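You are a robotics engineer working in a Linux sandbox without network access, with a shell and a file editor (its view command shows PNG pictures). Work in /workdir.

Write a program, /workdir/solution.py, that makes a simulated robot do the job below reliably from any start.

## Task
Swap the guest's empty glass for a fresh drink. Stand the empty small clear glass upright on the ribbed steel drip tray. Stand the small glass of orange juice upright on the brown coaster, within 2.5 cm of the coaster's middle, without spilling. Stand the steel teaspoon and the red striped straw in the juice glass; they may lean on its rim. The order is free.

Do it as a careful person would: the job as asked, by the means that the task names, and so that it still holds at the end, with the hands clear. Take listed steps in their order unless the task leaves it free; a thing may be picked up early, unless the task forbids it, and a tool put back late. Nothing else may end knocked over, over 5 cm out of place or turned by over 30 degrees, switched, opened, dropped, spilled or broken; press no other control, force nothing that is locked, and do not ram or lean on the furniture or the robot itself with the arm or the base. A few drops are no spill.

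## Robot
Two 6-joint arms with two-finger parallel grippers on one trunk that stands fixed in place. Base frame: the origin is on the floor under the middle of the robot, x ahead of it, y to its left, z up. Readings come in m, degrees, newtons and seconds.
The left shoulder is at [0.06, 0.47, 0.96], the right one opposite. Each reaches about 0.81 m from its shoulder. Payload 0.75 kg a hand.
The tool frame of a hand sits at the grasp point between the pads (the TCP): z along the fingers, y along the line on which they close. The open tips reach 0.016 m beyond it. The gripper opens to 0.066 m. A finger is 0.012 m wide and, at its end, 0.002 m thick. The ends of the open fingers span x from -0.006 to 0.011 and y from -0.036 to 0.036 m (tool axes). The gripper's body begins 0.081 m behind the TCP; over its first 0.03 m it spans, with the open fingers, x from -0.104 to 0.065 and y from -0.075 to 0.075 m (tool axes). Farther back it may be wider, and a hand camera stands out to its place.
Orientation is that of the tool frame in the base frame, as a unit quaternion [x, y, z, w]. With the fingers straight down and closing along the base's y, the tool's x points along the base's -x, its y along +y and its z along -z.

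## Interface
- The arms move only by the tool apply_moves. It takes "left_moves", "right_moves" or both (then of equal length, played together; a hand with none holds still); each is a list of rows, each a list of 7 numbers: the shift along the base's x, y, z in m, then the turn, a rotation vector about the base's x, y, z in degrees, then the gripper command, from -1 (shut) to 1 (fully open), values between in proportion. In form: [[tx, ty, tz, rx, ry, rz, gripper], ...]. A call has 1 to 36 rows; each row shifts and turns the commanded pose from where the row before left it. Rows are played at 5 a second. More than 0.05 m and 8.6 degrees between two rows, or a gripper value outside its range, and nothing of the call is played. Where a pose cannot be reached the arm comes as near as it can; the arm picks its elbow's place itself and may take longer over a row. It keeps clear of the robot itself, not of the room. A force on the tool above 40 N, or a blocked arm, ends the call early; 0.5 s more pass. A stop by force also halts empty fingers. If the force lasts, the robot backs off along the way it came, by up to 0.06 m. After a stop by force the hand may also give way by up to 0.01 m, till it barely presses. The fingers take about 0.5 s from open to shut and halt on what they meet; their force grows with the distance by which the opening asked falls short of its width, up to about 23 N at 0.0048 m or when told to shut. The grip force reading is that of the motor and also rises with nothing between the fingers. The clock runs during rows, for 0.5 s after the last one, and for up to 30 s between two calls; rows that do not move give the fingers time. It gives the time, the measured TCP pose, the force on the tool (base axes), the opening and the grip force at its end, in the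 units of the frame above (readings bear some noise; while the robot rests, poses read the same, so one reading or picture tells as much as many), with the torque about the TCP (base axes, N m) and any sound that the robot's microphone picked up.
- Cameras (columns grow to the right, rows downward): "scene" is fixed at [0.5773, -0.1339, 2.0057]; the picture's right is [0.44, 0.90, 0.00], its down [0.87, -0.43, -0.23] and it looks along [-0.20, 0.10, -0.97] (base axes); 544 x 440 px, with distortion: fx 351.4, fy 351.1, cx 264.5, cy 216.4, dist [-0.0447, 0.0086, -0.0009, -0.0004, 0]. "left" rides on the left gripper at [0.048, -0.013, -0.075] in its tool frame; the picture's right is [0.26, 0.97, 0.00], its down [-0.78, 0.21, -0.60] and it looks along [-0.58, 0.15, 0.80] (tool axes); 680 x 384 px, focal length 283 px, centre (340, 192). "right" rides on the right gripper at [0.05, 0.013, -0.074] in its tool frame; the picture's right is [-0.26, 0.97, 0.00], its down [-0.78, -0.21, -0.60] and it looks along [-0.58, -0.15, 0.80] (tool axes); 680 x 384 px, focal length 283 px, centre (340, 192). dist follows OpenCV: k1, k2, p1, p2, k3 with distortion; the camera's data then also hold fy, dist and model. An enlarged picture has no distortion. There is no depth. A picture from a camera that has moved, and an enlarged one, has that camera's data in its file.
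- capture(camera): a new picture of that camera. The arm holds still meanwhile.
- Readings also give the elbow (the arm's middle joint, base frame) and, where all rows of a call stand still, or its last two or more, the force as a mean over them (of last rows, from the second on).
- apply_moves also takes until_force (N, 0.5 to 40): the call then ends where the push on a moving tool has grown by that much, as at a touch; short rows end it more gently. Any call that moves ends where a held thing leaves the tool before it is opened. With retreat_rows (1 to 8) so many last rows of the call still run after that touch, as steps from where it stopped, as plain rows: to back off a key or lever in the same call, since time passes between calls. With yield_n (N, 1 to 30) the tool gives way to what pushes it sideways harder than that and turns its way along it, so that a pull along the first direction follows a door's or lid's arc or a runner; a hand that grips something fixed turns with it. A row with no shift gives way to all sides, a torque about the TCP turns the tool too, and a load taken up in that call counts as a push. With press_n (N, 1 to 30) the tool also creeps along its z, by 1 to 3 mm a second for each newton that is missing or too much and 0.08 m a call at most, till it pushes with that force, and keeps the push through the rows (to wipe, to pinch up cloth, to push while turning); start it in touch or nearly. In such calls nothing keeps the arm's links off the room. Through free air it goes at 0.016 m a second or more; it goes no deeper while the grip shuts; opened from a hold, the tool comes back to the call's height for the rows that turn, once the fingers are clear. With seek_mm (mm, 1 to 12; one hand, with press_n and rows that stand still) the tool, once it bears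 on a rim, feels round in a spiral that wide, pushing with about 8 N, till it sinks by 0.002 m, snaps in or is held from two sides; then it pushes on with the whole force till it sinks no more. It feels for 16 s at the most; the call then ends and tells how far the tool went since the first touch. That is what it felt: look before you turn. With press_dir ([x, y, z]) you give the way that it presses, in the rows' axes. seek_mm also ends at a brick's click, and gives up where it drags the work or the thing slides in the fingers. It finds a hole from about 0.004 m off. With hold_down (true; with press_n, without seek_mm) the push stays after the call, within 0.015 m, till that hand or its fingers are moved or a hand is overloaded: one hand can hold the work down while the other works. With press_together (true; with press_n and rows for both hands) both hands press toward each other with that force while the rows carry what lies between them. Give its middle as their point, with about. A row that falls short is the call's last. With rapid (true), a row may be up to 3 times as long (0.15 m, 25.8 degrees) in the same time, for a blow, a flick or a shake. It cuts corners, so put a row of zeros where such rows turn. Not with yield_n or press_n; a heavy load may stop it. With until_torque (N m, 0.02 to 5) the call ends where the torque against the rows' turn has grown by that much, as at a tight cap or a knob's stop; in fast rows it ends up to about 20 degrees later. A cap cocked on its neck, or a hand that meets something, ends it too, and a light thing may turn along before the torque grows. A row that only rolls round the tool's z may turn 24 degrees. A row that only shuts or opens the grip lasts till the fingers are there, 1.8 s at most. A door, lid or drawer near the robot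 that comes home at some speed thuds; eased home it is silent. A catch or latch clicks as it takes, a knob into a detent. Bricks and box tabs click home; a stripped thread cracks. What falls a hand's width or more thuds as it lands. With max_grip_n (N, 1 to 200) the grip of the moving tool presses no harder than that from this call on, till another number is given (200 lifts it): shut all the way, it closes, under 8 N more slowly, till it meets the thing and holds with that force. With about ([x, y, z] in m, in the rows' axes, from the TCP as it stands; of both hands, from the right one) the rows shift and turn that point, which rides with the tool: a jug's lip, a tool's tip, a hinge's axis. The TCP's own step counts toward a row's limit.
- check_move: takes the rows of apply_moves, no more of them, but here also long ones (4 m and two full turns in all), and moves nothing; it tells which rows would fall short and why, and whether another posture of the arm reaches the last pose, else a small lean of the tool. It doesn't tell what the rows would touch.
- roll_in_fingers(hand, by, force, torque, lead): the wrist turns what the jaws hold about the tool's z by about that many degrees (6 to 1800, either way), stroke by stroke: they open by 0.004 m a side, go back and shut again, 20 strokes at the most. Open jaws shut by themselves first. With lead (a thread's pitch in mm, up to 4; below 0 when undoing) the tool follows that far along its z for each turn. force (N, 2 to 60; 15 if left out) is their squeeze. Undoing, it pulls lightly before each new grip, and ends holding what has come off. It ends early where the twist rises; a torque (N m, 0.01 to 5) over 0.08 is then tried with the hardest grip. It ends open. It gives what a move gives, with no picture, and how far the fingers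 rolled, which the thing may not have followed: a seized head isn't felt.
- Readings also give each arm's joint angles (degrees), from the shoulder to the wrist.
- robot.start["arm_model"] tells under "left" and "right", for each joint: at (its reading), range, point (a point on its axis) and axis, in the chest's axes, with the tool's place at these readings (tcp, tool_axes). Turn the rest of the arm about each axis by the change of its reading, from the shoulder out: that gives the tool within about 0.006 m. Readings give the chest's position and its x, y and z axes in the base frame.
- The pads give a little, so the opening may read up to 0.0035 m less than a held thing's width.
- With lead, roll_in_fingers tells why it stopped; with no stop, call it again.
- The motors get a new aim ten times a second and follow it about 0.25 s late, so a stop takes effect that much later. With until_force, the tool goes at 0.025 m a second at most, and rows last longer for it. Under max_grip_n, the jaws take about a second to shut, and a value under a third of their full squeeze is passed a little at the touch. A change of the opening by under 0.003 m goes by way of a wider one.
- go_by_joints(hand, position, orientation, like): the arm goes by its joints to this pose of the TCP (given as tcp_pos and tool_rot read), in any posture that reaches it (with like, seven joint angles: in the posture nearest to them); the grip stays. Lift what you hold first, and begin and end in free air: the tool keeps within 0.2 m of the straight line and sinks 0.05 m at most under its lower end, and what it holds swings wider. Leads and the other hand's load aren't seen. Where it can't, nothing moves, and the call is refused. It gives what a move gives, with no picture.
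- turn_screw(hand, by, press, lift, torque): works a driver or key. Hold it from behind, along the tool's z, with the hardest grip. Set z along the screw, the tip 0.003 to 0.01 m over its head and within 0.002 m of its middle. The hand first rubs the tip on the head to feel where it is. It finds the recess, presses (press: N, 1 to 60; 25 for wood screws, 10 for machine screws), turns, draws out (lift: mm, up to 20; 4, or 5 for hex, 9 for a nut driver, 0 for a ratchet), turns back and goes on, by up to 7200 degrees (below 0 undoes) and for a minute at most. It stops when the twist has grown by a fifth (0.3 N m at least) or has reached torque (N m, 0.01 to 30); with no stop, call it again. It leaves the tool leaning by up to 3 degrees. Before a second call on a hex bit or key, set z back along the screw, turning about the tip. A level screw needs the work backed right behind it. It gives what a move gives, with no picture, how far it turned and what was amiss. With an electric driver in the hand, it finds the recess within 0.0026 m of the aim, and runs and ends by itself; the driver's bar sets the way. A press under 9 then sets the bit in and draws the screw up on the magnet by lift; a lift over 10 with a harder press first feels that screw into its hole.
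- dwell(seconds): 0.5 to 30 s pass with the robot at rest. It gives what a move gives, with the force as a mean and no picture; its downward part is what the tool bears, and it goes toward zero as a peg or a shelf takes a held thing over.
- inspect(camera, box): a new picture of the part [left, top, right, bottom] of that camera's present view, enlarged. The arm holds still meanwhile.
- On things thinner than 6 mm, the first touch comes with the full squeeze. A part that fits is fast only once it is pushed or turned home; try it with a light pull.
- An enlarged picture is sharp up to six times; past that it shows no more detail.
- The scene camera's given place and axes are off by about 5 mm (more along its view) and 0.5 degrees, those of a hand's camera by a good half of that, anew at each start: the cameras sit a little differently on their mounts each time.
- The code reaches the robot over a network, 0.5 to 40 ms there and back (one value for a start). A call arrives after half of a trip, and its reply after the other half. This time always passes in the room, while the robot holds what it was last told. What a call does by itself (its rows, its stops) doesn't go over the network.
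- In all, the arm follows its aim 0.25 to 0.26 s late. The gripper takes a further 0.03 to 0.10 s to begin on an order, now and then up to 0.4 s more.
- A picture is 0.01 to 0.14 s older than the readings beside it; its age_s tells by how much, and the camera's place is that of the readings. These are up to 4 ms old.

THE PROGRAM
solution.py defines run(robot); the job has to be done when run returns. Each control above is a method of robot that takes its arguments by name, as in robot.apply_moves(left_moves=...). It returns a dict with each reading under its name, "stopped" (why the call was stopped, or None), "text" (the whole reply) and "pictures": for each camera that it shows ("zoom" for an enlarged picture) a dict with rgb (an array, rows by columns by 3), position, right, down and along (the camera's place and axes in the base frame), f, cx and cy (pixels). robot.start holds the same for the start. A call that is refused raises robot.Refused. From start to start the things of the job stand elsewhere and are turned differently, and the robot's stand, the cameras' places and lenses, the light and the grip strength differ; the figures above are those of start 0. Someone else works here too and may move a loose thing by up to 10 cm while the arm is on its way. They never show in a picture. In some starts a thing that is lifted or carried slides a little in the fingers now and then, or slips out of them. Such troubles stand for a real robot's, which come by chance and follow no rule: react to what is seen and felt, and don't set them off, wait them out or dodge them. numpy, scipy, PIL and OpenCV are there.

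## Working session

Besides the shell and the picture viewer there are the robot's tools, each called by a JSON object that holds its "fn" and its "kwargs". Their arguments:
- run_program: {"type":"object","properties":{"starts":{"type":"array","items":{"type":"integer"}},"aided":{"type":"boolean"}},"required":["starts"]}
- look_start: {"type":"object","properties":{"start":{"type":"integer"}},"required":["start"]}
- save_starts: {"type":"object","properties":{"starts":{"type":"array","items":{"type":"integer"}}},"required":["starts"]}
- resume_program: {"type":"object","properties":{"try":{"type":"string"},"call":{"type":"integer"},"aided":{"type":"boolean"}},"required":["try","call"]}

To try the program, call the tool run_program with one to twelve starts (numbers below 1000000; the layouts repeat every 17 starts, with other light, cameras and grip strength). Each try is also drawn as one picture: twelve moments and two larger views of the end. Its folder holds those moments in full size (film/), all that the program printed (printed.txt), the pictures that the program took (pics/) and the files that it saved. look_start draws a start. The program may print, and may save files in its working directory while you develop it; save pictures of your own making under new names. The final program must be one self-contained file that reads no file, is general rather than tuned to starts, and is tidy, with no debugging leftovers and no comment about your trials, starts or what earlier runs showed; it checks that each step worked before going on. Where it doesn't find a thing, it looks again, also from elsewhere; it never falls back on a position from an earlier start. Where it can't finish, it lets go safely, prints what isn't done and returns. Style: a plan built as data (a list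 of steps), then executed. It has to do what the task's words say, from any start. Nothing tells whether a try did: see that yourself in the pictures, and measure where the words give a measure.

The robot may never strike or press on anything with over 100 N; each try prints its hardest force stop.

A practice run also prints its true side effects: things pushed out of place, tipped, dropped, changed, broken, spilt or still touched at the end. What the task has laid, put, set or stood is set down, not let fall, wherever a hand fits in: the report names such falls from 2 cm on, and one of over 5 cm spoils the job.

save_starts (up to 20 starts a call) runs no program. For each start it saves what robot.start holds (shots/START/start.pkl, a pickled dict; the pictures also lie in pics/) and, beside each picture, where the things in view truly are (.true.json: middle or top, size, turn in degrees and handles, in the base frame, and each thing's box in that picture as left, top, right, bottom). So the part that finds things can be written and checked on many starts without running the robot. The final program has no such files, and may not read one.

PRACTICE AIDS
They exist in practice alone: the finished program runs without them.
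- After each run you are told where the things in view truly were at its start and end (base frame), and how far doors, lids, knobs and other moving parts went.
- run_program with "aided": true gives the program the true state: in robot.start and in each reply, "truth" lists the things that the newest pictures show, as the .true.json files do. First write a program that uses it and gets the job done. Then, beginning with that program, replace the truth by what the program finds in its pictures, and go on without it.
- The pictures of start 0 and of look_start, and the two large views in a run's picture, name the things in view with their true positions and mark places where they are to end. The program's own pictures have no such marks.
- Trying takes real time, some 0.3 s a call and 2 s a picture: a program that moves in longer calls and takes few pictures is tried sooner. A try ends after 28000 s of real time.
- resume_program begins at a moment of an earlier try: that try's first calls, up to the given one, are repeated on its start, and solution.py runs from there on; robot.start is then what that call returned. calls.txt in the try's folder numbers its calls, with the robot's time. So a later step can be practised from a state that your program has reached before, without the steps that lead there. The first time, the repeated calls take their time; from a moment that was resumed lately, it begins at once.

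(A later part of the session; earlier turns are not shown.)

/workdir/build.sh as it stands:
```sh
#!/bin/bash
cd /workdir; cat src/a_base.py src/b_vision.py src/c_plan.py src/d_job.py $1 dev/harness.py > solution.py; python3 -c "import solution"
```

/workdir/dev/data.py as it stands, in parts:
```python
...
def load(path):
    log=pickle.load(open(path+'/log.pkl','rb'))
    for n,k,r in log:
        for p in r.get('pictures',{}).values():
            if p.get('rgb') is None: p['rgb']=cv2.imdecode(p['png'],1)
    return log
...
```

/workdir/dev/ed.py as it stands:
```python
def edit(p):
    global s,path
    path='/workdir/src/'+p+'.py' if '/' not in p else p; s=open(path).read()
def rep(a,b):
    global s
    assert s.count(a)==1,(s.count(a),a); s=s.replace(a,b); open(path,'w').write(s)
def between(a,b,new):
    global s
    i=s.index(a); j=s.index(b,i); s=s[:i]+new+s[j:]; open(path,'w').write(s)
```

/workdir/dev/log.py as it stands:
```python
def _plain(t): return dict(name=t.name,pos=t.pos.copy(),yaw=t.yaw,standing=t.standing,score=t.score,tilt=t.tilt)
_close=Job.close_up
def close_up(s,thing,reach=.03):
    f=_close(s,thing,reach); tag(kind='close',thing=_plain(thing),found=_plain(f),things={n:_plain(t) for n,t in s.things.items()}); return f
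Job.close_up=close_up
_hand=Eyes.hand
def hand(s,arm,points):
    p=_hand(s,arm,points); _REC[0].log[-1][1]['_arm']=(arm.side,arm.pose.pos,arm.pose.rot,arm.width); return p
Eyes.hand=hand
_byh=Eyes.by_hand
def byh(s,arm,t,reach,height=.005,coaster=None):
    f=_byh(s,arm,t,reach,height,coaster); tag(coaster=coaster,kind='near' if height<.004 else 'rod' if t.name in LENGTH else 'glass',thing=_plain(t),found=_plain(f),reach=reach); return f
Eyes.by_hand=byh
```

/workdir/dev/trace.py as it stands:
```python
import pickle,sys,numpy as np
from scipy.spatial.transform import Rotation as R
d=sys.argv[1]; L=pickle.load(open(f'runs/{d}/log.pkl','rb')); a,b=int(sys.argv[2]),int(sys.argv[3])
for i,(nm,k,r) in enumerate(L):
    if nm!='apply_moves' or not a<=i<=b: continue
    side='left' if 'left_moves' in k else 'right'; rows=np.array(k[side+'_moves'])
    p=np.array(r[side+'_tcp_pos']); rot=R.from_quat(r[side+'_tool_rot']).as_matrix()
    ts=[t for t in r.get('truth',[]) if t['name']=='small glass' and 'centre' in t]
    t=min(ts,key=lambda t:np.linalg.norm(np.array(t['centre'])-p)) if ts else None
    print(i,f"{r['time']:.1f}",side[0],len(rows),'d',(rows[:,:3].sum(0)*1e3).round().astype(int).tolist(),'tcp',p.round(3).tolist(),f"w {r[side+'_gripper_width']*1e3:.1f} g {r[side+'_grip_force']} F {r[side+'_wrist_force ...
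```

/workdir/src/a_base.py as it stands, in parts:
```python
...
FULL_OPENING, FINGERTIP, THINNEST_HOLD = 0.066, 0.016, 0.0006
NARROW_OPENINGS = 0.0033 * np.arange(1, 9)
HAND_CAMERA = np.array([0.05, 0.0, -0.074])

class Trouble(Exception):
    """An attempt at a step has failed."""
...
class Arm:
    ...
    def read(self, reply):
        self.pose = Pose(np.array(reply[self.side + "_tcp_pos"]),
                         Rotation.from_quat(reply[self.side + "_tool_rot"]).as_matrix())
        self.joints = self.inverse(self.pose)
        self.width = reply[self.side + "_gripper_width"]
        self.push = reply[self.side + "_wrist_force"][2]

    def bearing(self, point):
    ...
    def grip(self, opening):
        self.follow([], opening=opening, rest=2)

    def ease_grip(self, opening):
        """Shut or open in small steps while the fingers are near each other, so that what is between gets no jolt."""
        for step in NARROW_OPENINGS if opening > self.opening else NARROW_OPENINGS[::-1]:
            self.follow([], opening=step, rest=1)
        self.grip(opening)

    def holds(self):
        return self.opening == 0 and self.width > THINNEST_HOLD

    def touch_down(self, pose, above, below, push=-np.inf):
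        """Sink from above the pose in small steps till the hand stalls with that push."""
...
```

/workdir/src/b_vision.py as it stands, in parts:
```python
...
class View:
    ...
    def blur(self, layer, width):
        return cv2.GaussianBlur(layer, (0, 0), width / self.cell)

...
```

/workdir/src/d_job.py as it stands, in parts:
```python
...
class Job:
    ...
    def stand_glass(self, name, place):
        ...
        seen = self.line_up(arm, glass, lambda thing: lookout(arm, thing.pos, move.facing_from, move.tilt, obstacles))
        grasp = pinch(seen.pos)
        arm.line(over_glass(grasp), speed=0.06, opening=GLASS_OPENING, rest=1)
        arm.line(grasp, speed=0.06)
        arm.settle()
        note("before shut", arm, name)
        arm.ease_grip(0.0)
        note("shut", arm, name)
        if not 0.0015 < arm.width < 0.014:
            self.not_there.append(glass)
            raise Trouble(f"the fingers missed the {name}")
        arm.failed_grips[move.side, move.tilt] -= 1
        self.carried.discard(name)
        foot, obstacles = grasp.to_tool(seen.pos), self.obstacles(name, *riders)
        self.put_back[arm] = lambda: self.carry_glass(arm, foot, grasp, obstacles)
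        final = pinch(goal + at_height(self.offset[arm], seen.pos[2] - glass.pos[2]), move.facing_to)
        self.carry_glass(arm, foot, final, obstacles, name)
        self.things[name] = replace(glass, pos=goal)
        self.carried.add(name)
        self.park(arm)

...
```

View /workdir/pics/puddle.png

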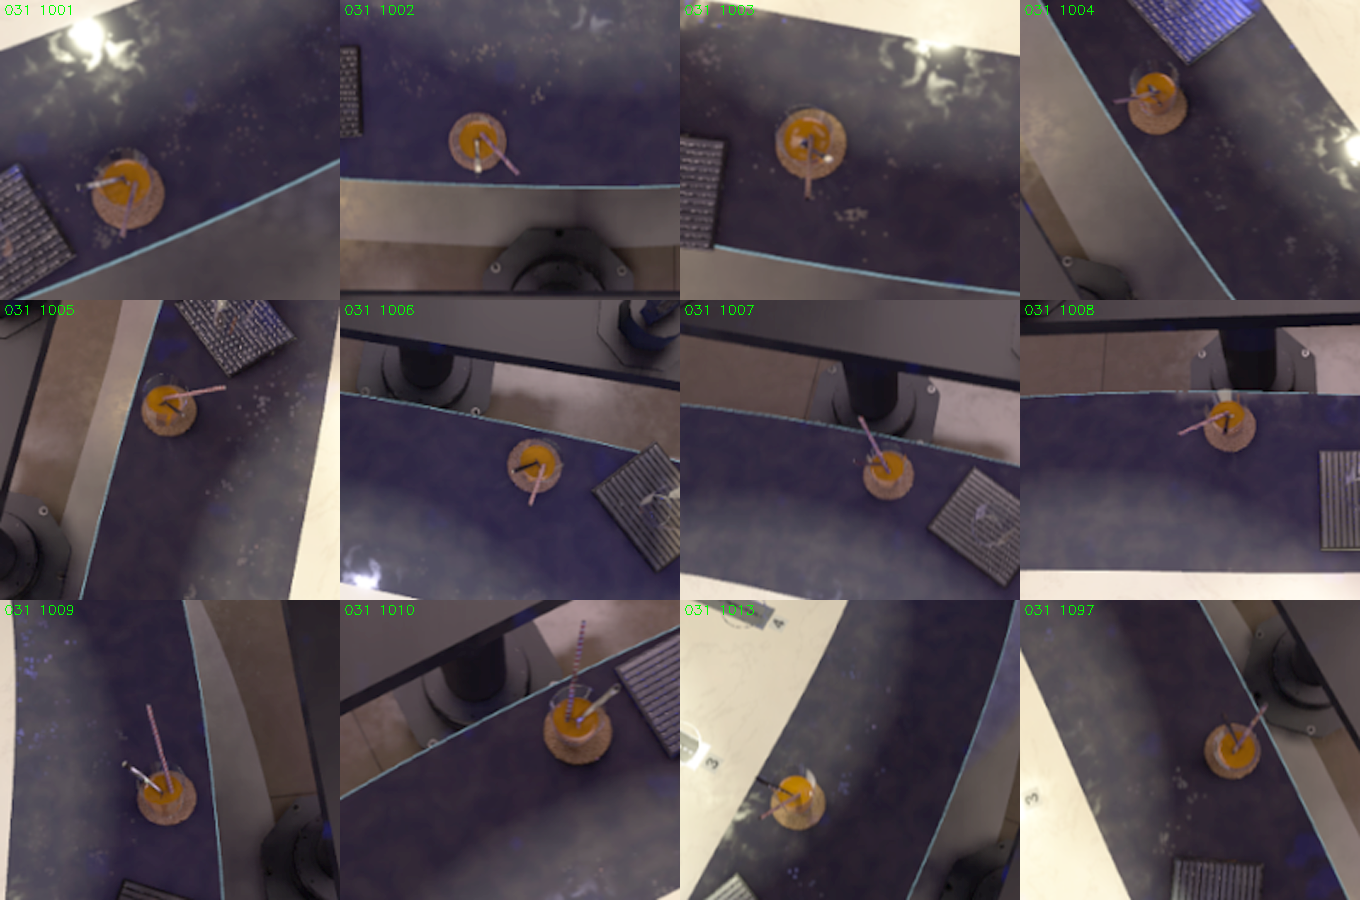

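```bash
cd /workdir; cat > dev/steps.py <<'EOF'
import pickle,glob,sys
for run in sys.argv[1:]:
  for d in sorted(glob.glob(f'/workdir/runs/{run}_start*')):
    L=pickle.load(open(d+'/log.pkl','rb')); out=[]; t=0; last=None
    for i,(n,k,r) in enumerate(L):
        if n!='apply_moves': continue
        s='left' if 'left_moves' in k else 'right'; rows=k[s+'_moves']; w=(rows[-1][6]+1)*33
        still=all(abs(v)<1e-9 for row in rows for v in row[:6])
        if still and w<27 and w!=last: out.append(f"{w:.1f}>{r[s+'_gripper_width']*1e3:.1f}/{r[s+'_grip_force']:.0f}({r['time']-t:.1f})")
        elif out:
            if len(out)>3 and w==0: print(d[-13:],i,' '.join(out[-7:]),f"| next {r[s+'_gripper_width']*1e3:.1f}/{r[s+'_grip_force']:.0f}")
            out=[]
        t=r['time']; last=w
EOF
python3 dev/steps.py 030 031
```

```text
030_start1053 40 19.8>20.3/0(1.2) 16.5>16.2/0(1.2) 13.2>12.8/0(0.8) 9.9>10.3/0(0.7) 6.6>6.0/0(0.9) 3.3>3.9/28(1.2) 0.0>3.9/28(0.9) | next 3.9/28
030_start1053 89 19.8>20.1/0(1.2) 16.5>16.2/0(0.7) 13.2>13.1/0(0.8) 9.9>9.9/0(1.2) 6.6>6.5/0(1.1) 3.3>5.0/8(1.2) 0.0>5.0/7(5.7) | next 5.0/7
/030_start108 40 19.8>19.7/0(1.3) 16.5>16.2/0(1.2) 13.2>13.2/0(1.2) 9.9>10.1/0(1.2) 6.6>7.4/0(1.3) 3.3>4.3/5(0.9) 0.0>4.2/5(5.7) | next 4.2/4
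/030_start108 86 19.8>20.5/0(1.2) 16.5>16.4/0(1.2) 13.2>13.6/0(1.2) 9.9>8.9/1(1.3) 6.6>7.6/0(1.2) 3.3>5.3/13(1.5) 0.0>5.5/33(1.1) | next 4.4/33
030_start1097 41 19.8>20.2/0(1.2) 16.5>15.8/0(1.3) 13.2>13.3/1(1.2) 9.9>10.5/0(1.2) 6.6>7.6/0(1.2) 3.3>4.2/5(1.0) 0.0>4.2/4(5.7) | next 4.0/3
/030_start127 37 19.8>20.0/0(1.2) 16.5>15.8/0(0.8) 13.2>12.9/0(1.2) 9.9>10.0/0(0.8) 6.6>6.1/1(1.2) 3.3>3.6/2(1.3) 0.0>3.6/2(5.8) | next 2.6/22
/030_start127 83 19.8>20.1/0(1.2) 16.5>16.9/0(0.8) 13.2>13.1/0(1.2) 9.9>10.2/0(0.8) 6.6>5.9/1(1.3) 3.3>5.4/7(0.9) 0.0>5.0/22(1.2) | next 9.0/2
/030_start131 38 19.8>20.3/0(1.2) 16.5>17.2/0(1.3) 13.2>12.9/0(1.2) 9.9>10.1/0(0.8) 6.6>6.0/0(1.2) 3.3>4.5/5(1.3) 0.0>4.4/5(5.7) | next 4.3/5
/030_start131 84 19.8>20.2/0(1.3) 16.5>15.9/0(1.2) 13.2>13.0/0(1.3) 9.9>10.3/0(1.2) 6.6>7.4/22(1.3) 3.3>7.3/26(1.3) 0.0>7.3/26(0.9) | next 7.0/25
030_start2009 40 19.8>20.1/0(1.2) 16.5>16.1/0(1.2) 13.2>13.1/0(0.8) 9.9>10.0/0(1.2) 6.6>5.9/0(0.9) 3.3>3.6/0(1.6) 0.0>2.5/32(1.0) | next 2.5/33
030_start2009 87 19.8>19.9/0(1.3) 16.5>16.1/0(1.2) 13.2>13.0/0(1.2) 9.9>10.0/0(1.3) 6.6>6.8/1(1.2) 3.3>3.4/2(1.2) 0.0>2.6/33(1.1) | next 2.6/33
031_start1001 41 19.8>19.9/0(1.3) 16.5>15.9/0(1.2) 13.2>13.0/0(0.7) 9.9>9.9/0(1.2) 6.6>7.0/4(1.2) 3.3>6.3/26(1.0) 0.0>6.3/26(0.9) | next 9.6/1
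031_start1001 85 19.8>20.0/0(1.2) 16.5>17.2/0(0.7) 13.2>13.0/0(1.2) 9.9>10.3/0(1.3) 6.6>6.6/2(0.9) 3.3>5.7/13(1.4) 0.0>5.2/33(1.1) | next 5.2/32
031_start1002 39 19.8>20.1/0(1.2) 16.5>17.2/0(1.2) 13.2>13.2/0(1.3) 9.9>10.0/0(0.7) 6.6>6.0/1(1.2) 3.3>4.2/5(1.4) 0.0>3.9/31(1.3) | next 3.9/30
031_start1002 87 19.8>19.5/0(1.2) 16.5>16.5/0(1.2) 13.2>13.5/0(1.2) 9.9>9.5/0(1.2) 6.6>7.0/0(1.0) 3.3>5.3/7(1.6) 0.0>4.8/30(1.1) | next 4.7/31
031_start1003 40 19.8>20.0/0(0.7) 16.5>16.2/0(1.2) 13.2>13.1/0(1.3) 9.9>10.1/0(1.2) 6.6>6.1/1(0.9) 3.3>3.5/20(0.9) 0.0>3.5/20(0.9) | next 3.5/21
031_start1003 87 19.8>20.1/0(1.3) 16.5>16.1/0(0.7) 13.2>13.1/0(0.7) 9.9>10.2/0(0.7) 6.6>7.1/0(0.9) 3.3>5.7/12(1.2) 0.0>5.2/29(1.2) | next 5.2/29
031_start1004 39 19.8>20.1/0(0.7) 16.5>16.4/0(1.2) 13.2>13.3/0(0.8) 9.9>10.4/0(1.2) 6.6>7.1/0(1.3) 3.3>5.4/7(1.2) 0.0>4.9/23(1.2) | next 4.9/23
031_start1004 86 19.8>19.5/0(1.2) 16.5>16.7/0(1.3) 13.2>13.4/0(1.2) 9.9>9.3/1(1.3) 6.6>7.9/4(1.2) 3.3>7.1/17(0.9) 0.0>7.0/16(1.0) | next 6.2/16
031_start1005 38 19.8>19.7/0(1.2) 16.5>17.0/0(1.3) 13.2>12.9/0(0.7) 9.9>10.0/0(1.2) 6.6>5.8/0(1.3) 3.3>4.1/0(1.8) 0.0>2.9/33(1.0) | next 2.8/33
031_start1005 85 19.8>19.4/0(1.2) 16.5>16.6/0(1.3) 13.2>12.7/0(0.7) 9.9>9.8/0(1.2) 6.6>6.8/3(1.3) 3.3>6.0/14(1.2) 0.0>5.8/33(1.1) | next 5.8/33
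031_start1006 41 19.8>20.0/0(1.3) 16.5>15.9/0(0.7) 13.2>13.2/0(1.2) 9.9>10.2/0(1.2) 6.6>7.4/0(1.3) 3.3>4.4/4(1.1) 0.0>4.4/5(5.7) | next 4.1/4
031_start1006 89 19.8>19.3/0(1.2) 16.5>16.3/0(1.3) 13.2>13.6/0(0.7) 9.9>9.1/0(0.7) 6.6>6.4/1(1.2) 3.3>4.4/6(1.2) 0.0>4.3/5(5.8) | next 4.4/6
031_start1007 38 19.8>20.1/0(1.2) 16.5>16.0/0(1.3) 13.2>13.2/0(0.7) 9.9>10.0/0(1.2) 6.6>5.7/0(1.3) 3.3>3.7/2(0.9) 0.0>2.8/32(1.1) | next 2.8/32
031_start1007 86 19.8>20.4/1(0.7) 16.5>16.5/1(0.7) 13.2>13.5/1(1.2) 9.9>9.2/0(1.3) 6.6>6.5/2(1.2) 3.3>5.7/16(1.5) 0.0>5.1/32(0.9) | next 5.1/32
031_start1008 40 19.8>20.0/0(0.8) 16.5>15.9/0(1.2) 13.2>13.8/0(1.3) 9.9>9.7/1(1.2) 6.6>7.6/0(1.0) 3.3>5.8/10(1.5) 0.0>5.6/24(0.9) | next 5.6/24
031_start1008 88 19.8>20.0/0(1.3) 16.5>16.0/0(0.7) 13.2>13.2/0(1.3) 9.9>10.3/0(0.7) 6.6>6.4/1(1.3) 3.3>6.1/12(1.2) 0.0>5.5/24(1.1) | next 5.4/24
031_start1009 38 19.8>19.8/0(1.3) 16.5>16.9/0(0.7) 13.2>12.6/0(1.2) 9.9>10.1/0(1.3) 6.6>6.4/0(0.9) 3.3>3.8/4(1.2) 0.0>4.0/4(5.7) | next 4.0/4
031_start1009 86 19.8>20.0/0(1.2) 16.5>17.5/0(0.7) 13.2>13.0/1(1.2) 9.9>10.2/0(1.3) 6.6>7.3/1(1.1) 3.3>6.4/25(0.9) 0.0>6.4/25(0.9) | next 6.2/24
031_start1010 37 19.8>20.0/0(1.2) 16.5>16.3/0(1.3) 13.2>13.1/0(0.7) 9.9>10.1/0(1.2) 6.6>7.6/0(1.3) 3.3>3.8/2(1.7) 0.0>3.1/20(1.1) | next 3.1/20
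031_start1010 83 19.8>20.0/0(1.3) 16.5>16.9/0(0.7) 13.2>13.4/1(1.3) 9.9>10.6/0(1.2) 6.6>6.6/0(1.1) 3.3>4.9/20(1.4) 0.0>4.6/20(1.0) | next 4.6/20
031_start1013 40 19.8>20.1/0(1.3) 16.5>16.3/0(1.2) 13.2>13.1/0(1.2) 9.9>10.2/1(1.3) 6.6>6.7/0(0.9) 3.3>5.5/6(0.9) 0.0>4.7/21(1.1) | next 4.7/22
031_start1013 88 19.8>20.5/0(1.2) 16.5>16.9/0(0.7) 13.2>13.7/0(1.3) 9.9>9.5/0(0.7) 6.6>7.6/0(1.2) 3.3>7.0/11(1.5) 0.0>6.8/22(1.2) | next 6.8/22
031_start1097 41 19.8>20.1/0(1.2) 16.5>16.7/0(1.2) 13.2>13.2/1(1.2) 9.9>10.4/0(1.2) 6.6>6.3/0(1.2) 3.3>3.7/4(2.4) 0.0>3.8/4(5.7) | next 3.8/5
031_start1097 94 19.8>19.7/0(1.3) 16.5>16.8/0(1.2) 13.2>12.9/0(1.2) 9.9>10.1/0(1.2) 6.6>6.7/1(1.3) 3.3>5.9/20(1.2) 0.0>5.8/33(0.9) | next 5.8/33
```

```bash
cd /workdir; cat > solution.py <<'EOF'
import numpy as np
def run(robot):
    t=[robot.start['time']]
    def go(w,n=1):
        r=robot.apply_moves(left_moves=[[0,0,0,0,0,0,w/33-1]]*n); dt=r['time']-t[0]; t[0]=r['time']
        return f"{w:.1f}>{r['left_gripper_width']*1e3:.1f}/{r['left_grip_force']:.0f}({dt:.1f}){'S' if r['stopped'] else ''}"
    for last in (4.4,3.3,3.9,5.0,4.4,3.3):
        for k in range(4):
            s=[go(last+6.6),go(last+3.3),go(last),go(0,2)]
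            if float(s[-1].split('/')[1].split('(')[0])<12: s+=[go(8),go(0,2)]
            print(*s)
EOF
```

```text
(no output)
```

{"fn": "resume_program", "kwargs": {"try": "031_start1006", "call": 84}}

```text
start 1006: the program ran to its end; ended at 231 s after 102 calls; force stops 0; side effects: small glass is still touched; picture: runs/032_start1006/film.png
truly, at the start (base frame, m): small glass middle [0.41, 0.264, 0.949], turned -90.0 degrees; steel drip tray middle [0.449, 0.495, 0.905], turned 136.0 degrees; small glass middle [0.395, 0.162, 0.943], turned -106.0 degrees; coaster middle [0.41, 0.264, 0.903], turned -90.0 degrees; teaspoon middle [0.472, -0.003, 0.907], turned 37.0 degrees; small glass top [0.395, 0.162, 0.908], turned -106.0 degrees; paper straw middle [0.495, -0.137, 0.903], turned -5.0 degrees
truly, at the end (base frame, m): small glass middle [0.459, 0.491, 0.954], turned -55.0 degrees; steel drip tray middle [0.449, 0.495, 0.905], turned 136.0 degrees; small glass middle [0.396, 0.156, 0.943], turned -97.0 degrees; coaster middle [0.41, 0.264, 0.903], turned -90.0 degrees; teaspoon middle [0.472, -0.003, 0.907], turned 37.0 degrees; small glass top [0.396, 0.156, 0.908], turned -97.0 degrees; paper straw middle [0.495, -0.137, 0.903], turned -5.0 degrees
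11.0>10.8/0(1.2) 7.7>7.7/0(1.2) 4.4>4.3/2(1.6) 0.0>3.7/33(1.1)
11.0>10.8/0(0.9) 7.7>7.7/0(1.3) 4.4>4.5/0(1.2) 0.0>4.0/33(0.9)
11.0>10.7/0(0.9) 7.7>7.2/0(1.3) 4.4>4.6/0(1.2) 0.0>3.7/33(0.9)
11.0>10.4/0(0.9) 7.7>7.5/0(1.3) 4.4>5.0/1(1.3) 0.0>3.3/32(1.3)
9.9>10.3/0(1.2) 6.6>6.9/0(0.9) 3.3>3.7/3(1.2) 0.0>3.8/4(5.8) 8.0>7.8/0(0.7) 0.0>3.3/33(0.9)
9.9>10.3/0(0.9) 6.6>6.8/1(1.1) 3.3>4.0/4(1.2) 0.0>3.4/33(1.1)
9.9>8.9/0(1.2) 6.6>5.7/0(1.2) 3.3>3.6/33(1.2) 0.0>3.6/33(0.9)
9.9>9.0/0(0.9) 6.6>5.9/0(1.3) 3.3>3.8/33(0.9) 0.0>3.8/33(0.9)
10.5>10.7/0(1.2) 7.2>7.1/0(1.2) 3.9>4.2/1(1.3) 0.0>3.4/33(0.9)
10.5>10.5/0(0.9) 7.2>7.0/0(0.9) 3.9>3.9/2(0.9) 0.0>3.6/33(1.1)
10.5>10.5/0(0.9) 7.2>6.8/0(1.2) 3.9>4.3/2(1.2) 0.0>3.7/33(0.9)
10.5>10.5/0(0.9) 7.2>7.1/0(1.2) 3.9>3.9/2(1.3) 0.0>3.5/32(1.1)
11.6>11.7/0(1.2) 8.3>8.7/0(1.2) 5.0>4.4/1(1.2) 0.0>3.6/33(0.9)
11.6>11.5/0(0.9) 8.3>8.8/0(1.2) 5.0>5.7/0(1.3) 0.0>3.3/33(1.1)
11.6>11.7/0(1.2) 8.3>9.1/0(0.9) 5.0>4.5/0(0.9) 0.0>3.5/33(1.1)
11.6>11.1/0(1.0) 8.3>7.7/0(1.2) 5.0>5.4/0(0.9) 0.0>3.5/33(1.1)
11.0>11.6/0(0.9) 7.7>6.9/0(1.3) 4.4>4.1/2(1.7) 0.0>3.7/33(1.1)
11.0>11.4/0(0.9) 7.7>7.0/0(0.9) 4.4>4.2/0(1.2) 0.0>3.2/33(1.0)
11.0>11.5/0(0.9) 7.7>6.8/0(1.2) 4.4>12.7/0(1.2) 0.0>3.4/34(0.9)
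11.0>11.6/0(0.9) 7.7>6.9/0(1.3) 4.4>4.2/1(1.2) 0.0>3.1/33(0.9)
9.9>10.5/0(0.9) 6.6>6.7/0(1.2) 3.3>4.0/4(1.3) 0.0>4.0/4(5.7) 8.0>7.9/0(1.2) 0.0>3.6/33(1.1)
9.9>9.2/0(0.9) 6.6>6.2/0(1.3) 3.3>4.0/4(1.2) 0.0>4.0/5(5.7) 8.0>7.9/0(0.7) 0.0>3.6/33(1.1)
9.9>9.0/0(0.9) 6.6>6.2/0(1.3) 3.3>3.5/33(0.9) 0.0>3.3/33(0.9)
9.9>9.1/0(0.9) 6.6>6.1/1(1.2) 3.3>3.8/34(1.3) 0.0>3.8/33(0.9)
```

```bash
cd /workdir; python3 - <<'EOF'
exec(open('/workdir/dev/ed.py').read())
edit('a_base')
rep('''NARROW_OPENINGS = 0.0033 * np.arange(1, 9)
''','''NARROW_OPENINGS = 0.0046 + 0.0036 * np.arange(7)
FIRM_SQUEEZE = 12.0
''')
rep('''        self.width = reply[self.side + "_gripper_width"]
''','''        self.width = reply[self.side + "_gripper_width"]
        self.squeeze = reply[self.side + "_grip_force"]
''')
rep('''        self.grip(opening)

    def holds(self):''','''        self.grip(opening)
        if opening == 0 and self.squeeze < FIRM_SQUEEZE:
            self.grip(NARROW_OPENINGS[1])
            self.grip(0.0)

    def holds(self):''')
edit('d_job')
rep('''        if not 0.0015 < arm.width < 0.014:
            self.not_there.append(glass)
            raise Trouble(f"the fingers missed the {name}")
''','''        if not 0.0015 < arm.width < 0.014:
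            self.not_there.append(glass)
            raise Trouble(f"the fingers missed the {name}")
        if arm.squeeze < FIRM_SQUEEZE:
            raise Trouble(f"the grip on the {name} is slack")
''')
EOF
./build.sh dev/log.py; python3 dev/trace.py 030_start127 82 92 | cut -c1-200; python3 - <<'EOF'
import pickle,glob,numpy as np
v=[]
for d in sorted(glob.glob('/workdir/runs/0[012]?_start*')):
    try: L=pickle.load(open(d+'/log.pkl','rb'))
    except: continue
    if int(d.split('/')[-1][:3])<12: continue
    last={}
    for n,k,r in L:
        if n!='apply_moves': continue
        s='left' if 'left_moves' in k else 'right'; g=k[s+'_moves'][-1][6]
        if g==-1 and last.get(s,1)>0.3: v.append((r[s+'_grip_force'],r[s+'_gripper_width'],d[-13:]))
        last[s]=g
v.sort(); print(len(v),v[:8])
EOF
```

```text
82 119.2 r 2 d [0, 0, 0] tcp [0.371, -0.198, 0.97] w 5.0 g 21.5 F [-2.9, -2.2, 3.2] ([0.388, -0.231, 0.943], 145.0, 0, 0.9, [16, -33, 28])  
83 121.0 r 5 d [-3, 5, 48] tcp [0.368, -0.193, 1.002] w 9.0 g 2.1 F [0.9, -0.3, -12.6] ([0.382, -0.221, 0.965], 146.0, 14, 0.91, [19, -26, 36])  
84 122.3 r 4 d [2, 26, -11] tcp [0.368, -0.172, 1.004] w 4.4 g 21.7 F [-9.8, -11.7, -5.4] ([0.39, -0.201, 0.955], 152.0, 5, 0.908, [21, -31, 49])  
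85 123.7 r 4 d [1, 49, 0] tcp [0.369, -0.123, 1.003] w 4.4 g 22.5 F [-9.7, -13.6, -7.2] ([0.395, -0.149, 0.955], 161.0, 6, 0.907, [21, -30, 48])  
86 125.0 r 4 d [2, 54, 1] tcp [0.374, -0.068, 1.004] w 4.4 g 21.9 F [-11.7, -14.7, -7.9] ([0.404, -0.088, 0.956], 171.0, 6, 0.908, [20, -30, 48])  
87 126.4 r 4 d [1, 45, 0] tcp [0.374, -0.023, 1.003] w 4.4 g 22.4 F [-12.6, -18.9, -8.6] ([0.406, -0.039, 0.956], 179.0, 5, 0.909, [20, -30, 48])  
88 127.7 r 4 d [2, 30, 1] tcp [0.376, 0.008, 1.003] w 4.4 g 21.7 F [-13.6, -21.7, -8.4] ([0.409, -0.005, 0.957], -175.0, 6, 0.909, [19, -29, 46])  
89 128.5 r 1 d [-1, -4, 8] tcp [0.376, 0.008, 1.0] w 4.4 g 21.9 F [12.2, 18.3, 3.6] ([0.41, -0.004, 0.954], -175.0, 6, 0.906, [19, -30, 47])  
90 129.4 r 2 d [1, -2, -1] tcp [0.376, 0.008, 0.996] w 4.4 g 22.3 F [14.3, 24.7, 5.9] ([0.41, -0.005, 0.95], -175.0, 5, 0.904, [20, -30, 46])  
91 130.4 r 2 d [1, 0, 7] tcp [0.377, 0.006, 1.0] w 4.4 g 22.2 F [-5.7, -6.3, -10.8] ([0.411, -0.007, 0.954], -175.0, 4, 0.908, [20, -31, 46])  
92 131.2 r 1 d [-1, -1, -12] tcp [0.376, 0.006, 0.995] w 4.4 g 21.9 F [13.0, 21.4, 7.2] ([0.411, -0.007, 0.95], -175.0, 4, 0.904, [19, -31, 46])  
245 [(19.4, 0.0074, '/024_start146'), (19.7, 0.0055, '/024_start146'), (19.8, 0.0059, '/018_start146'), (20.0, 0.0056, 's/013_start74'), (20.3, 0.0038, '024_start1031'), (20.3, 0.0062, '/024_start146'), (20.5, 0.0035, 's/013_start74'), (20.7, 0.0063, '/018_start145')]
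```

```bash
cd /workdir; cat > dev/replay.py <<'EOF'
import pickle,sys
d,a,b,opt=sys.argv[1],int(sys.argv[2]),int(sys.argv[3]),sys.argv[4]
L=pickle.load(open(f'/workdir/runs/{d}/log.pkl','rb'))
calls=[(i,{k:v for k,v in L[i][1].items() if k[0]!='_'}) for i in range(a+1,b+1) if L[i][0]=='apply_moves']
open('/workdir/solution.py','w').write(f'''
import numpy as np
CALLS={calls!r}
def run(robot):
    for i,k in CALLS:
        s=list(k)[0].split('_')[0]
        r=robot.apply_moves(**k,**dict({opt}))
        p=np.array(r[s+'_tcp_pos'])
        t=min([t for t in r['truth'] if t['name']=='small glass' and 'centre' in t],key=lambda t:np.linalg.norm(np.array(t['centre'])-p))
        if i<{a}+7: print(i,r['time'],p.round(3),r[s+'_gripper_width'],r[s+'_grip_force'],t['centre'],t['yaw'],t['tilt'],t['foot_top_z'][0],r.get('sound'),r['stopped'])
''')
EOF
python3 dev/replay.py 017_start131 91 103 "max_grip_n=40"
```

```text
(no output)
```

{"fn": "resume_program", "kwargs": {"try": "017_start131", "call": 91, "aided": true}}

```text
start 131: the program ran to its end; ended at 148 s after 12 calls; force stops 0; side effects: none; picture: runs/033_start131/film.png
truly, at the start (base frame, m): small glass middle [0.375, 0.14, 0.949], turned -90.0 degrees; steel drip tray middle [0.519, 0.295, 0.905], turned 84.0 degrees; small glass middle [0.498, -0.028, 0.943], turned -159.0 degrees; coaster middle [0.375, 0.14, 0.903], turned -90.0 degrees; teaspoon middle [0.528, -0.139, 0.907], turned 163.0 degrees; small glass top [0.498, -0.028, 0.908], turned -159.0 degrees; paper straw middle [0.53, -0.272, 0.903], turned -144.0 degrees
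truly, at the end (base frame, m): small glass middle [0.516, 0.285, 0.954], turned -58.0 degrees; steel drip tray middle [0.519, 0.295, 0.905], turned 84.0 degrees; small glass middle [0.381, 0.136, 0.949], turned -142.0 degrees; coaster middle [0.376, 0.139, 0.903], turned -90.0 degrees; teaspoon middle [0.528, -0.139, 0.907], turned 163.0 degrees; small glass top [0.381, 0.136, 0.914], turned -142.0 degrees; paper straw middle [0.53, -0.272, 0.903], turned -144.0 degrees
92 133.6 [0.416 0.136 0.972] 0.004 29.9 [0.39, 0.114, 0.949] -143.0 1 0.905 None None
93 134.9 [0.415 0.144 0.992] 0.0097 0.1 [0.394, 0.125, 0.954] -141.0 15 0.902 None None
94 136.1 [0.404 0.16  0.999] 0.004 29.7 [0.38, 0.137, 0.965] -141.0 5 0.918 None None
95 136.8 [0.404 0.161 0.994] 0.004 29.4 [0.379, 0.138, 0.96] -141.0 5 0.913 None None
96 137.6 [0.403 0.161 0.99 ] 0.004 29.8 [0.378, 0.138, 0.956] -141.0 5 0.909 None None
97 138.3 [0.402 0.16  0.986] 0.004 29.9 [0.378, 0.137, 0.951] -142.0 5 0.904 None None
```

```bash
cd /workdir; python3 dev/replay.py 017_start131 91 103 ""
```

```text
(no output)
```

{"fn": "resume_program", "kwargs": {"try": "017_start131", "call": 91, "aided": true}}

```text
start 131: the program ran to its end; ended at 148 s after 12 calls; force stops 0; side effects: none; picture: runs/034_start131/film.png
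truly, at the start (base frame, m): small glass middle [0.375, 0.14, 0.949], turned -90.0 degrees; steel drip tray middle [0.519, 0.295, 0.905], turned 84.0 degrees; small glass middle [0.498, -0.028, 0.943], turned -159.0 degrees; coaster middle [0.375, 0.14, 0.903], turned -90.0 degrees; teaspoon middle [0.528, -0.139, 0.907], turned 163.0 degrees; small glass top [0.498, -0.028, 0.908], turned -159.0 degrees; paper straw middle [0.53, -0.272, 0.903], turned -144.0 degrees
truly, at the end (base frame, m): small glass middle [0.516, 0.285, 0.954], turned -58.0 degrees; steel drip tray middle [0.519, 0.295, 0.905], turned 84.0 degrees; small glass middle [0.378, 0.145, 0.949], turned -146.0 degrees; coaster middle [0.376, 0.14, 0.903], turned -90.0 degrees; teaspoon middle [0.528, -0.139, 0.907], turned 163.0 degrees; small glass top [0.378, 0.145, 0.914], turned -146.0 degrees; paper straw middle [0.53, -0.272, 0.903], turned -144.0 degrees
92 133.6 [0.416 0.136 0.972] 0.004 29.9 [0.39, 0.114, 0.949] -143.0 1 0.905 None None
93 134.9 [0.415 0.145 0.991] 0.0039 29.6 [0.388, 0.124, 0.967] -143.0 3 0.922 None None
94 136.1 [0.405 0.16  0.999] 0.0039 29.9 [0.379, 0.139, 0.975] -142.0 2 0.931 None None
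95 136.8 [0.404 0.161 0.994] 0.0039 30.3 [0.378, 0.14, 0.97] -142.0 2 0.926 None None
96 137.6 [0.404 0.161 0.989] 0.0039 30.1 [0.378, 0.14, 0.965] -143.0 2 0.92 None None
97 138.3 [0.403 0.16  0.987] 0.0039 29.9 [0.377, 0.139, 0.963] -143.0 2 0.919 None None
```

```bash
cd /workdir; python3 dev/replay.py 024_start1097 63 79 "max_grip_n=40"
```

```text
(no output)
```

{"fn": "resume_program", "kwargs": {"try": "024_start1097", "call": 63, "aided": true}}

```text
start 1097: the program ran to its end; ended at 113 s after 16 calls; force stops 0; side effects: none; picture: runs/035_start1097/film.png
truly, at the start (base frame, m): small glass middle [0.41, 0.178, 0.949], turned -90.0 degrees; steel drip tray middle [0.574, 0.415, 0.905], turned 147.0 degrees; small glass middle [0.54, 0.093, 0.943], turned -54.0 degrees; coaster middle [0.41, 0.178, 0.903], turned -90.0 degrees; teaspoon middle [0.514, -0.061, 0.907], turned -42.0 degrees; small glass top [0.54, 0.093, 0.908], turned -54.0 degrees; paper straw middle [0.504, -0.187, 0.903], turned 6.0 degrees
truly, at the end (base frame, m): small glass middle [0.568, 0.427, 0.954], turned -58.0 degrees; steel drip tray middle [0.574, 0.415, 0.905], turned 147.0 degrees; small glass middle [0.414, 0.173, 0.949], turned -65.0 degrees; coaster middle [0.409, 0.177, 0.903], turned -90.0 degrees; teaspoon middle [0.514, -0.061, 0.907], turned -42.0 degrees; small glass top [0.414, 0.173, 0.914], turned -65.0 degrees; paper straw middle [0.504, -0.187, 0.903], turned 6.0 degrees
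64 93.5 [0.555 0.132 0.961] 0.006 33.4 [0.538, 0.098, 0.945] -58.0 7 0.897 None None
65 95.1 [0.55  0.135 0.981] 0.0059 33.0 [0.534, 0.101, 0.966] -58.0 7 0.917 None None
66 96.4 [0.526 0.151 0.994] 0.0059 33.1 [0.508, 0.118, 0.979] -62.0 8 0.929 None None
67 97.7 [0.483 0.18  0.999] 0.0027 32.7 [0.468, 0.143, 0.956] -56.0 5 0.909 None None
68 99.1 [0.444 0.204 0.999] 0.0026 32.9 [0.425, 0.17, 0.955] -62.0 5 0.908 None None
69 100.3 [0.434 0.212 0.997] 0.0026 33.6 [0.414, 0.178, 0.953] -64.0 5 0.906 None None
```

```bash
cd /workdir; python3 - <<'EOF'
import glob,cv2,numpy as np
ts=[]
for d in ('033_start131','034_start131','017_start131','035_start1097','024_start1097'):
    im=cv2.imread(sorted(glob.glob(f'runs/{d}/film/*.png'))[-1])
    b,g,r=np.moveaxis(cv2.blur(im.astype(np.float32),(7,7)),2,0); y,x=np.unravel_index(cv2.blur((r-2.5*b).clip(0),(9,9)).argmax(),r.shape)
    t=cv2.resize(cv2.getRectSubPix(im,(130,130),(float(x),float(y))),(300,300),interpolation=cv2.INTER_CUBIC); t=((t/255.)**.65*255).astype(np.uint8); cv2.putText(t,d,(4,14),0,.45,(0,255,0),1); ts.append(t)
cv2.imwrite('pics/puddle.png',np.hstack(ts))
EOF
```

```text
(no output)
```

View /workdir/pics/puddle.png

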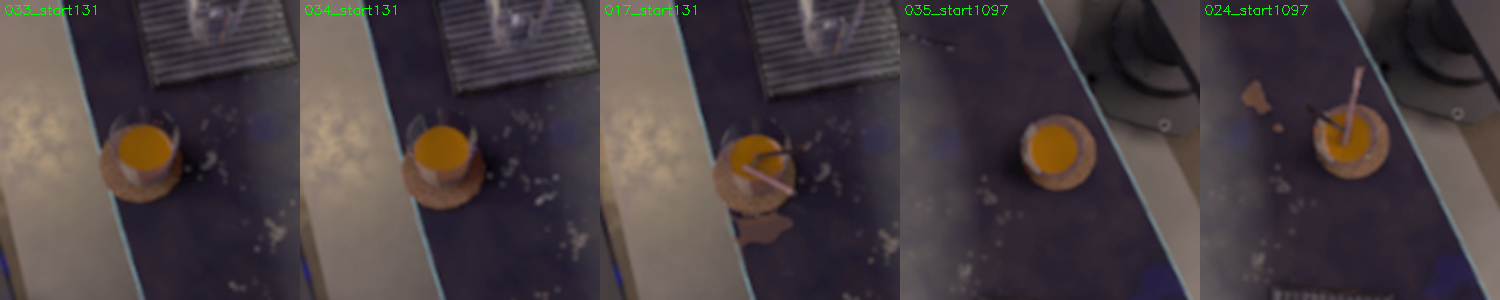

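```bash
cd /workdir; cat > dev/replay.py <<'EOF'
import pickle,sys
d,a,b,opt,dx=sys.argv[1],int(sys.argv[2]),int(sys.argv[3]),sys.argv[4],float(sys.argv[5])
L=pickle.load(open(f'/workdir/runs/{d}/log.pkl','rb'))
calls=[(i,{k:v for k,v in L[i][1].items() if k[0]!='_'}) for i in range(a+1,b+1) if L[i][0]=='apply_moves']
list(calls[1][1].values())[0][0][2]+=dx
open('/workdir/solution.py','w').write(f'''
import numpy as np
CALLS={calls!r}
def run(robot):
    o=[]
    for i,k in CALLS:
        s=list(k)[0].split('_')[0]
        r=robot.apply_moves(**k,**dict({opt}))
        p=np.array(r[s+'_tcp_pos'])
        t=min([t for t in r['truth'] if t['name']=='small glass' and 'centre' in t],key=lambda t:np.linalg.norm(np.array(t['centre'])-p))
        if i<{a}+7: o.append(f"w{{r[s+'_gripper_width']*1e3:.1f}} t{{t['tilt']}} f{{t['foot_top_z'][0]}}")
    print(' | '.join(o))
''')
EOF
python3 dev/replay.py 024_start1097 63 79 "" 0
```

```text
(no output)
```

{"fn": "resume_program", "kwargs": {"try": "024_start1097", "call": 63, "aided": true}}

```text
start 1097: the program ran to its end; ended at 113 s after 16 calls; force stops 0; side effects: none; picture: runs/036_start1097/film.png
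truly, at the start (base frame, m): small glass middle [0.41, 0.178, 0.949], turned -90.0 degrees; steel drip tray middle [0.574, 0.415, 0.905], turned 147.0 degrees; small glass middle [0.54, 0.093, 0.943], turned -54.0 degrees; coaster middle [0.41, 0.178, 0.903], turned -90.0 degrees; teaspoon middle [0.514, -0.061, 0.907], turned -42.0 degrees; small glass top [0.54, 0.093, 0.908], turned -54.0 degrees; paper straw middle [0.504, -0.187, 0.903], turned 6.0 degrees
truly, at the end (base frame, m): small glass middle [0.568, 0.427, 0.954], turned -58.0 degrees; steel drip tray middle [0.574, 0.415, 0.905], turned 147.0 degrees; small glass middle [0.402, 0.174, 0.949], turned -71.0 degrees; coaster middle [0.41, 0.178, 0.903], turned -90.0 degrees; teaspoon middle [0.514, -0.061, 0.907], turned -42.0 degrees; small glass top [0.402, 0.174, 0.914], turned -71.0 degrees; paper straw middle [0.504, -0.187, 0.903], turned 6.0 degrees
w6.0 t7 f0.897 | w3.7 t7 f0.904 | w3.7 t7 f0.916 | w3.7 t7 f0.921 | w3.7 t7 f0.921 | w3.7 t7 f0.919
```

```bash
cd /workdir; python3 dev/replay.py 024_start1097 63 79 "" -0.002
```

```text
(no output)
```

{"fn": "resume_program", "kwargs": {"try": "024_start1097", "call": 63, "aided": true}}

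```text
start 1097: the program ran to its end; ended at 113 s after 16 calls; force stops 0; side effects: none; picture: runs/037_start1097/film.png
truly, at the start (base frame, m): small glass middle [0.41, 0.178, 0.949], turned -90.0 degrees; steel drip tray middle [0.574, 0.415, 0.905], turned 147.0 degrees; small glass middle [0.54, 0.093, 0.943], turned -54.0 degrees; coaster middle [0.41, 0.178, 0.903], turned -90.0 degrees; teaspoon middle [0.514, -0.061, 0.907], turned -42.0 degrees; small glass top [0.54, 0.093, 0.908], turned -54.0 degrees; paper straw middle [0.504, -0.187, 0.903], turned 6.0 degrees
truly, at the end (base frame, m): small glass middle [0.568, 0.427, 0.954], turned -58.0 degrees; steel drip tray middle [0.574, 0.415, 0.905], turned 147.0 degrees; small glass middle [0.421, 0.18, 0.949], turned -40.0 degrees; coaster middle [0.41, 0.178, 0.903], turned -90.0 degrees; teaspoon middle [0.514, -0.061, 0.907], turned -42.0 degrees; small glass top [0.421, 0.18, 0.914], turned -40.0 degrees; paper straw middle [0.504, -0.187, 0.903], turned 6.0 degrees
w6.0 t7 f0.897 | w5.9 t7 f0.915 | w5.9 t8 f0.928 | w5.9 t8 f0.933 | w3.0 t15 f0.928 | w3.0 t15 f0.925
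```

```bash
cd /workdir; python3 dev/replay.py 024_start1097 63 79 "max_grip_n=40" -0.002
```

```text
(no output)
```

{"fn": "resume_program", "kwargs": {"try": "024_start1097", "call": 63, "aided": true}}

```text
start 1097: the program ran to its end; ended at 114 s after 16 calls; force stops 0; side effects: none; picture: runs/038_start1097/film.png
truly, at the start (base frame, m): small glass middle [0.41, 0.178, 0.949], turned -90.0 degrees; steel drip tray middle [0.574, 0.415, 0.905], turned 147.0 degrees; small glass middle [0.54, 0.093, 0.943], turned -54.0 degrees; coaster middle [0.41, 0.178, 0.903], turned -90.0 degrees; teaspoon middle [0.514, -0.061, 0.907], turned -42.0 degrees; small glass top [0.54, 0.093, 0.908], turned -54.0 degrees; paper straw middle [0.504, -0.187, 0.903], turned 6.0 degrees
truly, at the end (base frame, m): small glass middle [0.568, 0.427, 0.954], turned -58.0 degrees; steel drip tray middle [0.574, 0.415, 0.905], turned 147.0 degrees; small glass middle [0.405, 0.175, 0.949], turned -74.0 degrees; coaster middle [0.41, 0.178, 0.903], turned -90.0 degrees; teaspoon middle [0.514, -0.061, 0.907], turned -42.0 degrees; small glass top [0.405, 0.175, 0.914], turned -74.0 degrees; paper straw middle [0.504, -0.187, 0.903], turned 6.0 degrees
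w6.0 t7 f0.897 | w5.9 t7 f0.915 | w5.9 t8 f0.928 | w5.9 t8 f0.933 | w5.9 t8 f0.933 | w5.9 t7 f0.931
```

```bash
cd /workdir; python3 dev/replay.py 017_start131 91 103 "" 0.002
```

```text
(no output)
```

{"fn": "resume_program", "kwargs": {"try": "017_start131", "call": 91, "aided": true}}

```text
start 131: the program ran to its end; ended at 148 s after 12 calls; force stops 0; side effects: none; picture: runs/039_start131/film.png
truly, at the start (base frame, m): small glass middle [0.375, 0.14, 0.949], turned -90.0 degrees; steel drip tray middle [0.519, 0.295, 0.905], turned 84.0 degrees; small glass middle [0.498, -0.028, 0.943], turned -159.0 degrees; coaster middle [0.375, 0.14, 0.903], turned -90.0 degrees; teaspoon middle [0.528, -0.139, 0.907], turned 163.0 degrees; small glass top [0.498, -0.028, 0.908], turned -159.0 degrees; paper straw middle [0.53, -0.272, 0.903], turned -144.0 degrees
truly, at the end (base frame, m): small glass middle [0.516, 0.285, 0.954], turned -58.0 degrees; steel drip tray middle [0.519, 0.295, 0.905], turned 84.0 degrees; small glass middle [0.383, 0.147, 0.949], turned -146.0 degrees; coaster middle [0.376, 0.14, 0.903], turned -90.0 degrees; teaspoon middle [0.528, -0.139, 0.907], turned 163.0 degrees; small glass top [0.383, 0.147, 0.914], turned -146.0 degrees; paper straw middle [0.53, -0.272, 0.903], turned -144.0 degrees
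w4.0 t1 f0.905 | w3.9 t3 f0.924 | w3.9 t2 f0.932 | w3.9 t2 f0.927 | w3.9 t2 f0.921 | w3.9 t2 f0.92
```

```bash
cd /workdir; python3 dev/replay.py 017_start131 91 103 "max_grip_n=40" 0.002
```

```text
(no output)
```

{"fn": "resume_program", "kwargs": {"try": "017_start131", "call": 91, "aided": true}}

```text
start 131: the program ran to its end; ended at 148 s after 12 calls; force stops 0; side effects: none; picture: runs/040_start131/film.png
truly, at the start (base frame, m): small glass middle [0.375, 0.14, 0.949], turned -90.0 degrees; steel drip tray middle [0.519, 0.295, 0.905], turned 84.0 degrees; small glass middle [0.498, -0.028, 0.943], turned -159.0 degrees; coaster middle [0.375, 0.14, 0.903], turned -90.0 degrees; teaspoon middle [0.528, -0.139, 0.907], turned 163.0 degrees; small glass top [0.498, -0.028, 0.908], turned -159.0 degrees; paper straw middle [0.53, -0.272, 0.903], turned -144.0 degrees
truly, at the end (base frame, m): small glass middle [0.516, 0.285, 0.954], turned -58.0 degrees; steel drip tray middle [0.519, 0.295, 0.905], turned 84.0 degrees; small glass middle [0.384, 0.15, 0.949], turned -147.0 degrees; coaster middle [0.376, 0.14, 0.903], turned -90.0 degrees; teaspoon middle [0.528, -0.139, 0.907], turned 163.0 degrees; small glass top [0.384, 0.15, 0.914], turned -147.0 degrees; paper straw middle [0.53, -0.272, 0.903], turned -144.0 degrees
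w4.0 t1 f0.905 | w3.9 t3 f0.924 | w3.9 t2 f0.932 | w3.9 t2 f0.927 | w3.9 t2 f0.921 | w3.9 t2 f0.92
```

```bash
cd /workdir; cat > dev/puddle3.py <<'EOF'
import glob,cv2,sys,numpy as np
ts=[]
for run in sys.argv[1:]:
  for d in sorted(glob.glob(f'/workdir/runs/{run}*')):
    im=cv2.imread(sorted(glob.glob(f'{d}/film/*.png'))[-1])
    b,g,r=np.moveaxis(cv2.blur(im.astype(np.float32),(7,7)),2,0); y,x=np.unravel_index(cv2.blur((r-2.5*b).clip(0),(9,9)).argmax(),r.shape)
    t=cv2.resize(cv2.getRectSubPix(im,(140,140),(float(x),float(y))),(250,250),interpolation=cv2.INTER_CUBIC); t=((t/255.)**.65*255).astype(np.uint8); cv2.putText(t,d.split('/')[-1],(4,14),0,.45,(0,255,0),1); ts.append(t)
while len(ts)%5: ts.append(ts[0]*0)
cv2.imwrite('/workdir/pics/puddle.png',np.vstack([np.hstack(ts[i:i+5]) for i in range(0,len(ts),5)]))
EOF
python3 dev/puddle3.py 036 037 038 039 040
```

```text
(no output)
```

View /workdir/pics/puddle.png

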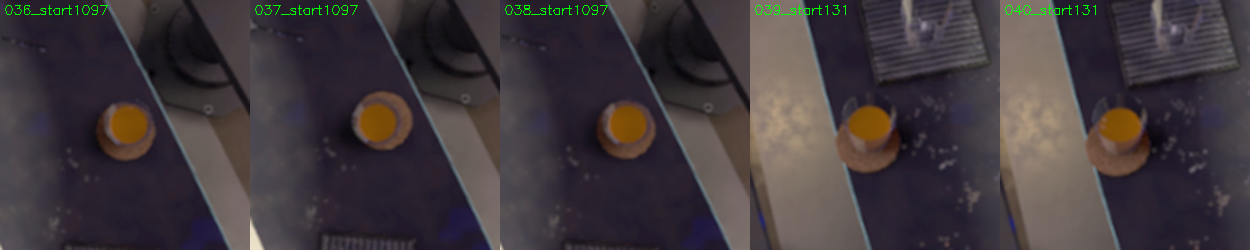

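```bash
cd /workdir; ./build.sh dev/log.py
```

```text
(no output)
```

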